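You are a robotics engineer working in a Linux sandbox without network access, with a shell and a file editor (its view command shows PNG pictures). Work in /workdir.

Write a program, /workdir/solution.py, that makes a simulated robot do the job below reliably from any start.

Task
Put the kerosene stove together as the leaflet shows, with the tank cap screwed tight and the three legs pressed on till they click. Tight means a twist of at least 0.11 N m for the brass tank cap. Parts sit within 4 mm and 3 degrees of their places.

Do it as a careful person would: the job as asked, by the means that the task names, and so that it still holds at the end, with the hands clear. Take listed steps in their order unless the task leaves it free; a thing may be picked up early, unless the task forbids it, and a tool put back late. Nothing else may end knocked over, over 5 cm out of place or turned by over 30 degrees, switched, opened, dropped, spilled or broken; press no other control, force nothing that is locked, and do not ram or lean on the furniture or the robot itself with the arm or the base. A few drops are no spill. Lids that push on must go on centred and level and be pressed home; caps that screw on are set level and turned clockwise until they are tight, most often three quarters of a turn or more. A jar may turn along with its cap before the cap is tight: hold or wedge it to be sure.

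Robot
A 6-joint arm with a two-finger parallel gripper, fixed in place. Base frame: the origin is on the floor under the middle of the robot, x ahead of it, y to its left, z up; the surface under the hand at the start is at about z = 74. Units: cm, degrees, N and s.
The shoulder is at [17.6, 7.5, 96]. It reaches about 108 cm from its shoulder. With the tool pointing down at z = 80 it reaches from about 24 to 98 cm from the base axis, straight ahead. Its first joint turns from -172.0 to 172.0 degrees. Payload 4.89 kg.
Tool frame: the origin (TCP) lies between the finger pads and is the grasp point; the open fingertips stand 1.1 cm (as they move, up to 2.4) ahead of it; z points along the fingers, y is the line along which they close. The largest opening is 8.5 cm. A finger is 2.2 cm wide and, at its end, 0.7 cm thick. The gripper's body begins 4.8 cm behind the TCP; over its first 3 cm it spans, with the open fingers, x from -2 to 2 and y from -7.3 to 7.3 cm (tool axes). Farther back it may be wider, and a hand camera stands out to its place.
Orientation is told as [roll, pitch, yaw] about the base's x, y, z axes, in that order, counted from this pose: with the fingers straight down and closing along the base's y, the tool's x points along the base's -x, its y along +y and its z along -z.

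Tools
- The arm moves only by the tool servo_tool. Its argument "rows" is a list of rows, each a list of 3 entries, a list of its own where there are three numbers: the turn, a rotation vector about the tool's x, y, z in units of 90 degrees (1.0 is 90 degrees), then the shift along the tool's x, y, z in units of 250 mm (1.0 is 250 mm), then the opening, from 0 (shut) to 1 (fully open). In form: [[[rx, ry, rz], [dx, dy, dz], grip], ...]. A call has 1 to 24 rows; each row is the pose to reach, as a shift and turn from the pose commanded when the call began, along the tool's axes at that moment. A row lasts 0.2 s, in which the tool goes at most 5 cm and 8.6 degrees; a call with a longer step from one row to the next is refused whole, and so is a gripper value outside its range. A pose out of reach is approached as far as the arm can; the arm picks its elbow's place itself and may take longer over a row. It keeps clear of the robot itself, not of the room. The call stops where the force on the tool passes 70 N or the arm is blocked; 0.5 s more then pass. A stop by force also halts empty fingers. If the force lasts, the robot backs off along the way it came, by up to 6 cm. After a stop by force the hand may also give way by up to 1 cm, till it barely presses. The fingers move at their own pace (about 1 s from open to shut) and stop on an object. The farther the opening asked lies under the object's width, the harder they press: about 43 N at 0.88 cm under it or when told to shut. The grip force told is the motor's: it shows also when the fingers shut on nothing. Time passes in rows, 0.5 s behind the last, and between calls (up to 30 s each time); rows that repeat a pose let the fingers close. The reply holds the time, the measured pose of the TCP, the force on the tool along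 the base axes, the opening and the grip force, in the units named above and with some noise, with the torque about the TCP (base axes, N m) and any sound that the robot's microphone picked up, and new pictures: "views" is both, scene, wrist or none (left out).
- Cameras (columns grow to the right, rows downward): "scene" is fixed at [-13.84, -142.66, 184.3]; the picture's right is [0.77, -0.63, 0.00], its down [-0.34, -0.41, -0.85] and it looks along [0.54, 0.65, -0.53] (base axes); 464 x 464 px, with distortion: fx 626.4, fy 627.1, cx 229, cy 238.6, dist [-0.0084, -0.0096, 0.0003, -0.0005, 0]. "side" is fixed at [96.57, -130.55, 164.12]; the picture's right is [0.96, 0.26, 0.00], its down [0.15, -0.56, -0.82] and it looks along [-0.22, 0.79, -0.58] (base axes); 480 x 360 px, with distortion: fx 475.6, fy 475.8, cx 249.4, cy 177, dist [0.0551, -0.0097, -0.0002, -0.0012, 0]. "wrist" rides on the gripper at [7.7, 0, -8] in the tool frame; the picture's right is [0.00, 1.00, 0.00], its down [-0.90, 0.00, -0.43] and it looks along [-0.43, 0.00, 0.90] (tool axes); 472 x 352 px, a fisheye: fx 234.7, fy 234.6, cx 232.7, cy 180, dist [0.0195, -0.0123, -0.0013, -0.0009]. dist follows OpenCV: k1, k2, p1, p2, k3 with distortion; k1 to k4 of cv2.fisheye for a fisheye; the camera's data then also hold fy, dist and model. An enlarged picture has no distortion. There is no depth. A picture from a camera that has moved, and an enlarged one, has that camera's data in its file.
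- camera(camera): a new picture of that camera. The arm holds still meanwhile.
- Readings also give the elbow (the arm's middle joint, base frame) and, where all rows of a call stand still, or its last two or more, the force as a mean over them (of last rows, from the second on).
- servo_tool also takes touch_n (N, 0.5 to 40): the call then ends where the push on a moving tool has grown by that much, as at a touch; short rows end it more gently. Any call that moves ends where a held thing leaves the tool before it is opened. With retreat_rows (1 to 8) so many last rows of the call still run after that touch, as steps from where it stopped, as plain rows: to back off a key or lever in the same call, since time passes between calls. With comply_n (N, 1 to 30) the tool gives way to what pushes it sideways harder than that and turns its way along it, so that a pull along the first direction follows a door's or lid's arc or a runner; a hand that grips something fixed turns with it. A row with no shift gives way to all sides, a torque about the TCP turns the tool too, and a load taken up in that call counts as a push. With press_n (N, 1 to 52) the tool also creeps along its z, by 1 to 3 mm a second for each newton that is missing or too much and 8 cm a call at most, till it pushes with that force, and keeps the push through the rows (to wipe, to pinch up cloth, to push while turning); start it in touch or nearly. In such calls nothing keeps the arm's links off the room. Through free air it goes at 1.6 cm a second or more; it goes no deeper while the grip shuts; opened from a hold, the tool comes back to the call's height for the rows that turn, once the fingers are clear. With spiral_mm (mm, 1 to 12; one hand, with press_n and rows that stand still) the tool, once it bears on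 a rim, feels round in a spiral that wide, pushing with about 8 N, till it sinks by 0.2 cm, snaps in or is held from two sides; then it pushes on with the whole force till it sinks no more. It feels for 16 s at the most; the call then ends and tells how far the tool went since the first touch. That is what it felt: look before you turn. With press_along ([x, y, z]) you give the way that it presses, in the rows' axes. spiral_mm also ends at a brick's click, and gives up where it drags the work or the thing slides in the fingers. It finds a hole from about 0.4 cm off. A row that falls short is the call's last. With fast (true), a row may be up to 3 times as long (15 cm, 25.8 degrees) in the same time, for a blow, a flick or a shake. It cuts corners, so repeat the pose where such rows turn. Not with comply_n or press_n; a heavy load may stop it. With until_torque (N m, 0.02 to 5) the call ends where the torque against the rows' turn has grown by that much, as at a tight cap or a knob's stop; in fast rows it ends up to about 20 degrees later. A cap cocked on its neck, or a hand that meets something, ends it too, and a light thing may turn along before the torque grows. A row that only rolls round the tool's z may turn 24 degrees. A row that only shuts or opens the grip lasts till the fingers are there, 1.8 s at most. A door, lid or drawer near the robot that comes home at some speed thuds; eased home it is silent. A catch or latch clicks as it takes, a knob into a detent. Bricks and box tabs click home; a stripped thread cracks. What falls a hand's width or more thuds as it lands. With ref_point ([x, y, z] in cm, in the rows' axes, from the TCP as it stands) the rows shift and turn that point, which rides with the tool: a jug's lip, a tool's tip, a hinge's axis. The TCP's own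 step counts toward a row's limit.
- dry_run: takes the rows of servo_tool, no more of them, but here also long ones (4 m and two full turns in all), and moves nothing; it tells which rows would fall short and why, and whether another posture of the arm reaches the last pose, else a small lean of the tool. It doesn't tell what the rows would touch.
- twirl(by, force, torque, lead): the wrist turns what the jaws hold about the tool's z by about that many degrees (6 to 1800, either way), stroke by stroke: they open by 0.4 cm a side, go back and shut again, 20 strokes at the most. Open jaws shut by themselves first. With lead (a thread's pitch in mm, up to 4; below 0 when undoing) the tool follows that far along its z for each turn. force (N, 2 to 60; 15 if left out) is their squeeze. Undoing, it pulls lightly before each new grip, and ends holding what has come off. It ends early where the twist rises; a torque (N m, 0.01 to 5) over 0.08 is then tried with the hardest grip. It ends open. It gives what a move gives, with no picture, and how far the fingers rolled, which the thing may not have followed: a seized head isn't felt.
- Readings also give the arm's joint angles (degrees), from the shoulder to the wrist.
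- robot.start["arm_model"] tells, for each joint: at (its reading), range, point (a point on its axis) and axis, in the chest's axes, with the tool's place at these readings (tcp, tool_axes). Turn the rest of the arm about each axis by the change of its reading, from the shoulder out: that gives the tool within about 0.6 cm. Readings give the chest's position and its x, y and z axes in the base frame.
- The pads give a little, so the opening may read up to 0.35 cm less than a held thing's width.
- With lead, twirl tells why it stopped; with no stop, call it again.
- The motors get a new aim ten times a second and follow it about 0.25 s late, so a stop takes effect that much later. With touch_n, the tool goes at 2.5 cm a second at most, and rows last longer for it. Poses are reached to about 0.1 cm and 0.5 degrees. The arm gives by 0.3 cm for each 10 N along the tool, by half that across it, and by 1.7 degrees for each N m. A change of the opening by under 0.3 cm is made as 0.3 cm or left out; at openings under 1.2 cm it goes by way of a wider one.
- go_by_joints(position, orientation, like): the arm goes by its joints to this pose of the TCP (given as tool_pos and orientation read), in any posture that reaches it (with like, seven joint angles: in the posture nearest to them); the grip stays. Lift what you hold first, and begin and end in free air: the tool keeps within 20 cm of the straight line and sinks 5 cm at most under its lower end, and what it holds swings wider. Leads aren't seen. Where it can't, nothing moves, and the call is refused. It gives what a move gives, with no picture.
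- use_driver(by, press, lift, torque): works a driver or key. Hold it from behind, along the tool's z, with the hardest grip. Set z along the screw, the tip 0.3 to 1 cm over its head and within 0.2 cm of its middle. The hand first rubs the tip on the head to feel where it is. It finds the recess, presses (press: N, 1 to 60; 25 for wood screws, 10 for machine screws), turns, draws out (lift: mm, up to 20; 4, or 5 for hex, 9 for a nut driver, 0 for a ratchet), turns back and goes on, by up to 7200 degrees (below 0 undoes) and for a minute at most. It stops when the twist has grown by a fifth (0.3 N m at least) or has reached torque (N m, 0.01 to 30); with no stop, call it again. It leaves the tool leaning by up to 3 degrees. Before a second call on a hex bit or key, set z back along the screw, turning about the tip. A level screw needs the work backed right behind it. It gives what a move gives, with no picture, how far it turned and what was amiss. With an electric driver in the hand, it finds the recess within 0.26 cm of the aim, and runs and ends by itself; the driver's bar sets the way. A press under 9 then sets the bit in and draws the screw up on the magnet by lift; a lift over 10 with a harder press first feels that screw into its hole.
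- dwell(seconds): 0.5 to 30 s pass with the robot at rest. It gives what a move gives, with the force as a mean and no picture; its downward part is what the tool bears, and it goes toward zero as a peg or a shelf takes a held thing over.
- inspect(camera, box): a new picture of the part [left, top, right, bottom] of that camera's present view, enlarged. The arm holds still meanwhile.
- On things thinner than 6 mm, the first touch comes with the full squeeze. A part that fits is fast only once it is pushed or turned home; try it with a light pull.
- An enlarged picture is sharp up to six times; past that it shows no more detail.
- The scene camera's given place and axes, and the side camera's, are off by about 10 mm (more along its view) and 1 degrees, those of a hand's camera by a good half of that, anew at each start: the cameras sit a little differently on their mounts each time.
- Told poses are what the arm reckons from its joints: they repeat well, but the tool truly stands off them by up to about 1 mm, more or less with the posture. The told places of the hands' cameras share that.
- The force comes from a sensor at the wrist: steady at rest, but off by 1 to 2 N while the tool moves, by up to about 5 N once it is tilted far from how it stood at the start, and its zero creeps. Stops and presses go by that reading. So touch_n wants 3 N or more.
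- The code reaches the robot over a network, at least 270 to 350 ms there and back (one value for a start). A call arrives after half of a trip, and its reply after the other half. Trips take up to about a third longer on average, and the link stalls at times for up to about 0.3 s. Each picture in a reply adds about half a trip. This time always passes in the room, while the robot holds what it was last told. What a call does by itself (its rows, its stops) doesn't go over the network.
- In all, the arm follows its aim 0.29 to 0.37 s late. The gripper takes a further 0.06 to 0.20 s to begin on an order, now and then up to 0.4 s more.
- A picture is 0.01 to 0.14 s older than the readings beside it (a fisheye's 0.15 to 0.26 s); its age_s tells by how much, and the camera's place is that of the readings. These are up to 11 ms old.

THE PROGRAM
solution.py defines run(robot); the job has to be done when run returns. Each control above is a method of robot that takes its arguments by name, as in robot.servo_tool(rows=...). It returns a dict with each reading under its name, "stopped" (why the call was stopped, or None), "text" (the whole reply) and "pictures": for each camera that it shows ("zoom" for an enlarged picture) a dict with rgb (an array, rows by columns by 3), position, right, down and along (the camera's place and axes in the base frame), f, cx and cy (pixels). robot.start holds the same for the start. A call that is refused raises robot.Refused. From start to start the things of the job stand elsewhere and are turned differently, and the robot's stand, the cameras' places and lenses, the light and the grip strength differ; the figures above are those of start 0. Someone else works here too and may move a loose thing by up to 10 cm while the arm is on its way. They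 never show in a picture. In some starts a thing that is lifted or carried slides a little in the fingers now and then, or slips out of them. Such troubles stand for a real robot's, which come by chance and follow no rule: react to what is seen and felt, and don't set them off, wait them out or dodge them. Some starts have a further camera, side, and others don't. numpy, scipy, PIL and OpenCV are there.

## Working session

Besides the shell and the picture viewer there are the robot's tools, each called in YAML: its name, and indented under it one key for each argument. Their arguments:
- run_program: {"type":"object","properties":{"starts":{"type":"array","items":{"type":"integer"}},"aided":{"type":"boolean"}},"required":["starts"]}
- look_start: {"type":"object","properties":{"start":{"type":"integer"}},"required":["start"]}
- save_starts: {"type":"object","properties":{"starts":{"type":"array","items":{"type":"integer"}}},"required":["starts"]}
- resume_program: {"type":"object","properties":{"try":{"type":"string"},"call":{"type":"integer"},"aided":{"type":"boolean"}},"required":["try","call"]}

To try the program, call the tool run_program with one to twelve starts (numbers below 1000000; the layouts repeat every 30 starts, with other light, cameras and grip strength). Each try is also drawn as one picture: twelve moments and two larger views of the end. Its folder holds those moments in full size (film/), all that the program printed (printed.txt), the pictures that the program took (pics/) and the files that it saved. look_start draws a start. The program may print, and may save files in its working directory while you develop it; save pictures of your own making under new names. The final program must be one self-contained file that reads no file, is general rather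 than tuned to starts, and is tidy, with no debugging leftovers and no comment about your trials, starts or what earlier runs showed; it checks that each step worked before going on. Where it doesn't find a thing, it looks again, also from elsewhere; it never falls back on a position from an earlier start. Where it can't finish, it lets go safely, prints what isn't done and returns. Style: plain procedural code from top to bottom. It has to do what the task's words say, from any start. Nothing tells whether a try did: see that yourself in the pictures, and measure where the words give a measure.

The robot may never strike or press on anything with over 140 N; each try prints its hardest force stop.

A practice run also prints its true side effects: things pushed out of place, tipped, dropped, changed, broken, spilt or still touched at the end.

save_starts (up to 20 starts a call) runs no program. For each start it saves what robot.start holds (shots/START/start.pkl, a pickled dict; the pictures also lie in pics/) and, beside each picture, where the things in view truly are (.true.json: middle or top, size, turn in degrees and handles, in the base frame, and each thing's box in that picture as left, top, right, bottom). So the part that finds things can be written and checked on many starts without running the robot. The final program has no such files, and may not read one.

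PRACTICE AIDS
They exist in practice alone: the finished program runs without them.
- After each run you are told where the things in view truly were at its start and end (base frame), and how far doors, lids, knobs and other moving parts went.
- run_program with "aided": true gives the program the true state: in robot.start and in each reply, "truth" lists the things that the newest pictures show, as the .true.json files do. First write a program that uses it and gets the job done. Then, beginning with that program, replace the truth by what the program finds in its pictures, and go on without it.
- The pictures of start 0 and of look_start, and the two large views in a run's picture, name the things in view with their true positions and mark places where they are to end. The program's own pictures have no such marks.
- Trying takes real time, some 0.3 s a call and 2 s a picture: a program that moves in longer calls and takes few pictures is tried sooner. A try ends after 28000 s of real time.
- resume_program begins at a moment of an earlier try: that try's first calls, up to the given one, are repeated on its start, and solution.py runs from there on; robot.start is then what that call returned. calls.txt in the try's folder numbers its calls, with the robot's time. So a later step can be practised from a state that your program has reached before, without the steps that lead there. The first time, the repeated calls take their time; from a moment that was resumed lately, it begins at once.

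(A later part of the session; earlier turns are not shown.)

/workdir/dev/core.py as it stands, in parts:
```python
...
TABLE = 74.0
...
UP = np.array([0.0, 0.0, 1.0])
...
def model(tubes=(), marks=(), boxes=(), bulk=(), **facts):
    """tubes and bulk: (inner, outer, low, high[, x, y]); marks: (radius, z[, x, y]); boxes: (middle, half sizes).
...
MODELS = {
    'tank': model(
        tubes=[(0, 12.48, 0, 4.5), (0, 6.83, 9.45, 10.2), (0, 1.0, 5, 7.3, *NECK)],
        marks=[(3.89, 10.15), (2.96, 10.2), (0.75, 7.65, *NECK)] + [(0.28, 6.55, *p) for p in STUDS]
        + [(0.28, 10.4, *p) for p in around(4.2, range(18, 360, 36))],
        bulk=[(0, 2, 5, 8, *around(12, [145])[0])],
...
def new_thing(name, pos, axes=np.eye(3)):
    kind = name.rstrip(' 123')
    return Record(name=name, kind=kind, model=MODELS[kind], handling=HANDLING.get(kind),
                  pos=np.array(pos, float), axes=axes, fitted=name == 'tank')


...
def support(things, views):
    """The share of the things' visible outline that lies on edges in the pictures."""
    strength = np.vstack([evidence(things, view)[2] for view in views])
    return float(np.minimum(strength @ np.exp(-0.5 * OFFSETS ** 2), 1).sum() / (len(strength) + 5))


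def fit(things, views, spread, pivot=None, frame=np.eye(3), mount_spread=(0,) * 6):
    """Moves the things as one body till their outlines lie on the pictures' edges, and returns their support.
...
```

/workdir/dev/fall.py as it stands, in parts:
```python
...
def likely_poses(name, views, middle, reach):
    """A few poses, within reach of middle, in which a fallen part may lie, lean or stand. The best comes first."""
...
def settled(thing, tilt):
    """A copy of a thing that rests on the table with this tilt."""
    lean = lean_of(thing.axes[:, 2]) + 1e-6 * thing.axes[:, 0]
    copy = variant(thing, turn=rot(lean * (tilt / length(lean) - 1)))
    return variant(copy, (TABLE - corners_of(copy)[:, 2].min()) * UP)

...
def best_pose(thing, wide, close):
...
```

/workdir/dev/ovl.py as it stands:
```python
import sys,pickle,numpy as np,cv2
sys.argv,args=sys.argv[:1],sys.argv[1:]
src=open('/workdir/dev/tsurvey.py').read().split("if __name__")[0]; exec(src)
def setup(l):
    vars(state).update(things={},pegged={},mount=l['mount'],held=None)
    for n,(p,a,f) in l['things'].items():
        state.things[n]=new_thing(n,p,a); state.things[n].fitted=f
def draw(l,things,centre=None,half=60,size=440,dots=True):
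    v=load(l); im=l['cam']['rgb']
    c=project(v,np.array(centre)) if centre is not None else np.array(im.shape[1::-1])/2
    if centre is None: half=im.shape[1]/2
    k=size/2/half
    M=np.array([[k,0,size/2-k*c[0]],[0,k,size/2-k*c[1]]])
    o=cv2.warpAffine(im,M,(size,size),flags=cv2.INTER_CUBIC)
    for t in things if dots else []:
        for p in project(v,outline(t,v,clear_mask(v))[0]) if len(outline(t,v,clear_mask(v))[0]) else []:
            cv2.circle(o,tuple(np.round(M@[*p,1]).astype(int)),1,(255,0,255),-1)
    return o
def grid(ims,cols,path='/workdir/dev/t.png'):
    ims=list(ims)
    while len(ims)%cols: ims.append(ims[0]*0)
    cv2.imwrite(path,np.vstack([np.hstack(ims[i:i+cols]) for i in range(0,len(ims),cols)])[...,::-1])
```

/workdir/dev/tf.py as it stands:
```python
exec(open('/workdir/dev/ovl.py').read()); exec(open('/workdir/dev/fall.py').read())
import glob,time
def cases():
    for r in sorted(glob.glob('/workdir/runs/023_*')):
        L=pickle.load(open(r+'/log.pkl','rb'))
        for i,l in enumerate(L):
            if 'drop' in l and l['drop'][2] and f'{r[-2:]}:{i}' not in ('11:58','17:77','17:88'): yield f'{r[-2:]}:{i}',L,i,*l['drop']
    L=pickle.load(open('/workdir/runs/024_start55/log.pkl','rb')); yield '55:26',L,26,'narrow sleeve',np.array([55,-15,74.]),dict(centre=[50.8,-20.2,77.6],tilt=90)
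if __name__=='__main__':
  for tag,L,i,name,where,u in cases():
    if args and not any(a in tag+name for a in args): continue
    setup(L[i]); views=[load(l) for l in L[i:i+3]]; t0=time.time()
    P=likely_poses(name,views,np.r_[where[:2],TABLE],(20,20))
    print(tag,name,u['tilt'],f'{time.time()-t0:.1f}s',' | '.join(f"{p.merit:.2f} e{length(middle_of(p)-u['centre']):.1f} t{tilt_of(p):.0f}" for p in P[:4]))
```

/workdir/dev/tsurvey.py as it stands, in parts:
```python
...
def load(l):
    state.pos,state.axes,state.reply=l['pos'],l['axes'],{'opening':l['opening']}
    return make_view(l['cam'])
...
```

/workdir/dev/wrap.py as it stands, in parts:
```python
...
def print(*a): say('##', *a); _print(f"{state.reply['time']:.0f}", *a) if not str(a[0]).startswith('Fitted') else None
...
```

```bash
cd /workdir; cat > dev/r1.py <<'E'
exec(open('/workdir/dev/tf.py').read().split("if __name__")[0])
ims=[]
for tag,L,i,name,where,u in cases():
    if tag in ('13:56','18:56','21:40','12:65','14:92','15:82'):
        setup(L[i]); views=[load(l) for l in L[i:i+3]]
        t=likely_poses(name,views,np.r_[where[:2],TABLE],(20,20))[0]
        V=[load(L[i+j]) for j in (3,5)]; Z=[load(L[i+j]) for j in (4,6)]
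        c=settled(t,0); fit([c],V,[.3,.3,0,0,0,0]); s=fit([c],Z,[.1,.1,0,0,0,0])
        print(tag,u['tilt'],round(support([c],V),2),round(s,2))
        for W in V,Z:
          out=[]
          for r in np.arange(0.85,1.55,0.04):
            MODELS['x']=model(marks=[(r,1.48)],bulk=[(0,1,0,1)]); x=new_thing('x',c.pos); x.name='cap'; out.append(round(support([x],W),2))
          print('   ',out)
        ims.append(draw(L[i+4],[c],c.pos+UP,14*6,400))
    if tag in ('13:45',):
        setup(L[i]); views=[load(l) for l in L[i:i+3]]
        t=likely_poses(name,views,np.r_[where[:2],TABLE],(20,20))[0]
        V=[load(L[i+j]) for j in (3,5)]; Z=[load(L[i+j]) for j in (4,6)]
        DBG=True; c=best_pose(t,V,Z); DBG=False
        for j in (4,6): ims.append(draw(L[i+j],[c],None,0,400))
grid(ims,4)
E
python3 dev/r1.py
```

```text
12:65 0 0.67 0.32
    [0.03, 0.03, 0.03, 0.04, 0.05, 0.07, 0.09, 0.12, 0.18, 0.25, 0.33, 0.4, 0.49, 0.57, 0.63, 0.64, 0.65, 0.63]
    [0.01, 0.02, 0.01, 0.02, 0.02, 0.02, 0.02, 0.02, 0.03, 0.03, 0.07, 0.1, 0.18, 0.21, 0.29, 0.36, 0.3, 0.25]
     [(0.33, 37, 90)]
     [(0.29, 27, 90), (0.29, 25, 90), (0.31, 30, 90), (0.28, 22, 90), (0.24, 12, 90)]
     [(0.33, 38, 90), (0.33, 38, 90), (0.37, 53, 90), (0.37, 52, 90), (0.39, 57, 90), (0.39, 58, 90), (0.34, 39, 90), (0.31, 31, 90), (0.29, 27, 90), (0.3, 27, 90), (0.3, 28, 90), (0.31, 29, 90), (0.31, 26, 90), (0.32, 27, 90), (0.33, 25, 90), (0.3, 29, 90), (0.31, 33, 90), (0.36, 46, 90), (0.45, 73, 90), (0.44, 70, 90), (0.45, 73, 90), (0.35, 42, 90), (0.34, 41, 90), (0.28, 25, 90), (0.28, 24, 90), (0.26, 20, 90), (0.28, 24, 90), (0.27, 20, 90), (0.27, 18, 90), (0.26, 14, 90)]
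     [(0.33, 37, 92)]
     [(0.44, 69, 92), (0.44, 69, 92), (0.38, 51, 89), (0.44, 69, 92), (0.32, 36, 93)]
     [(0.45, 76, 91), (0.46, 77, 90), (0.45, 77, 91), (0.51, 89, 92), (0.52, 91, 91), (0.52, 91, 91), (0.47, 77, 92), (0.45, 72, 91), (0.45, 69, 91), (0.44, 65, 91), (0.44, 63, 92), (0.45, 59, 90), (0.45, 56, 91), (0.46, 53, 91), (0.48, 52, 91), (0.43, 66, 89), (0.46, 74, 90), (0.47, 79, 90), (0.56, 103, 89), (0.56, 103, 89), (0.56, 104, 89), (0.56, 103, 90), (0.43, 69, 89), (0.4, 62, 88), (0.4, 60, 89), (0.39, 55, 87), (0.38, 51, 88), (0.37, 48, 88), (0.36, 42, 88), (0.35, 37, 88)]
13:56 180 0.65 0.29
    [0.28, 0.34, 0.41, 0.5, 0.58, 0.63, 0.64, 0.64, 0.6, 0.58, 0.56, 0.56, 0.57, 0.59, 0.64, 0.67, 0.67, 0.67]
    [0.03, 0.01, 0.03, 0.04, 0.12, 0.14, 0.15, 0.17, 0.11, 0.01, 0.0, 0.0, 0.01, 0.16, 0.21, 0.3, 0.37, 0.26]
14:92 180 0.64 0.24
    [0.29, 0.32, 0.34, 0.39, 0.41, 0.42, 0.41, 0.41, 0.38, 0.37, 0.39, 0.4, 0.41, 0.45, 0.47, 0.48, 0.52, 0.52]
    [0.04, 0.04, 0.07, 0.09, 0.09, 0.15, 0.19, 0.14, 0.06, 0.06, 0.04, 0.06, 0.06, 0.08, 0.15, 0.23, 0.27, 0.26]
15:82 0 0.68 0.45
    [0.06, 0.07, 0.08, 0.08, 0.11, 0.12, 0.16, 0.19, 0.22, 0.3, 0.37, 0.43, 0.52, 0.58, 0.63, 0.66, 0.68, 0.67]
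    [0.01, 0.01, 0.01, 0.01, 0.01, 0.01, 0.02, 0.02, 0.02, 0.03, 0.07, 0.13, 0.22, 0.31, 0.44, 0.44, 0.44, 0.34]
18:56 180 0.66 0.36
    [0.32, 0.37, 0.46, 0.53, 0.58, 0.62, 0.64, 0.63, 0.66, 0.62, 0.61, 0.57, 0.58, 0.56, 0.6, 0.61, 0.61, 0.62]
    [0.07, 0.06, 0.06, 0.1, 0.12, 0.15, 0.32, 0.08, 0.04, 0.07, 0.02, 0.01, 0.09, 0.09, 0.19, 0.4, 0.28, 0.22]
21:40 0 0.65 0.29
    [0.04, 0.04, 0.04, 0.03, 0.04, 0.06, 0.09, 0.15, 0.22, 0.31, 0.42, 0.52, 0.61, 0.67, 0.7, 0.68, 0.65, 0.58]
    [0.01, 0.0, 0.01, 0.01, 0.01, 0.01, 0.0, 0.01, 0.01, 0.01, 0.03, 0.05, 0.18, 0.24, 0.25, 0.32, 0.27, 0.18]
```

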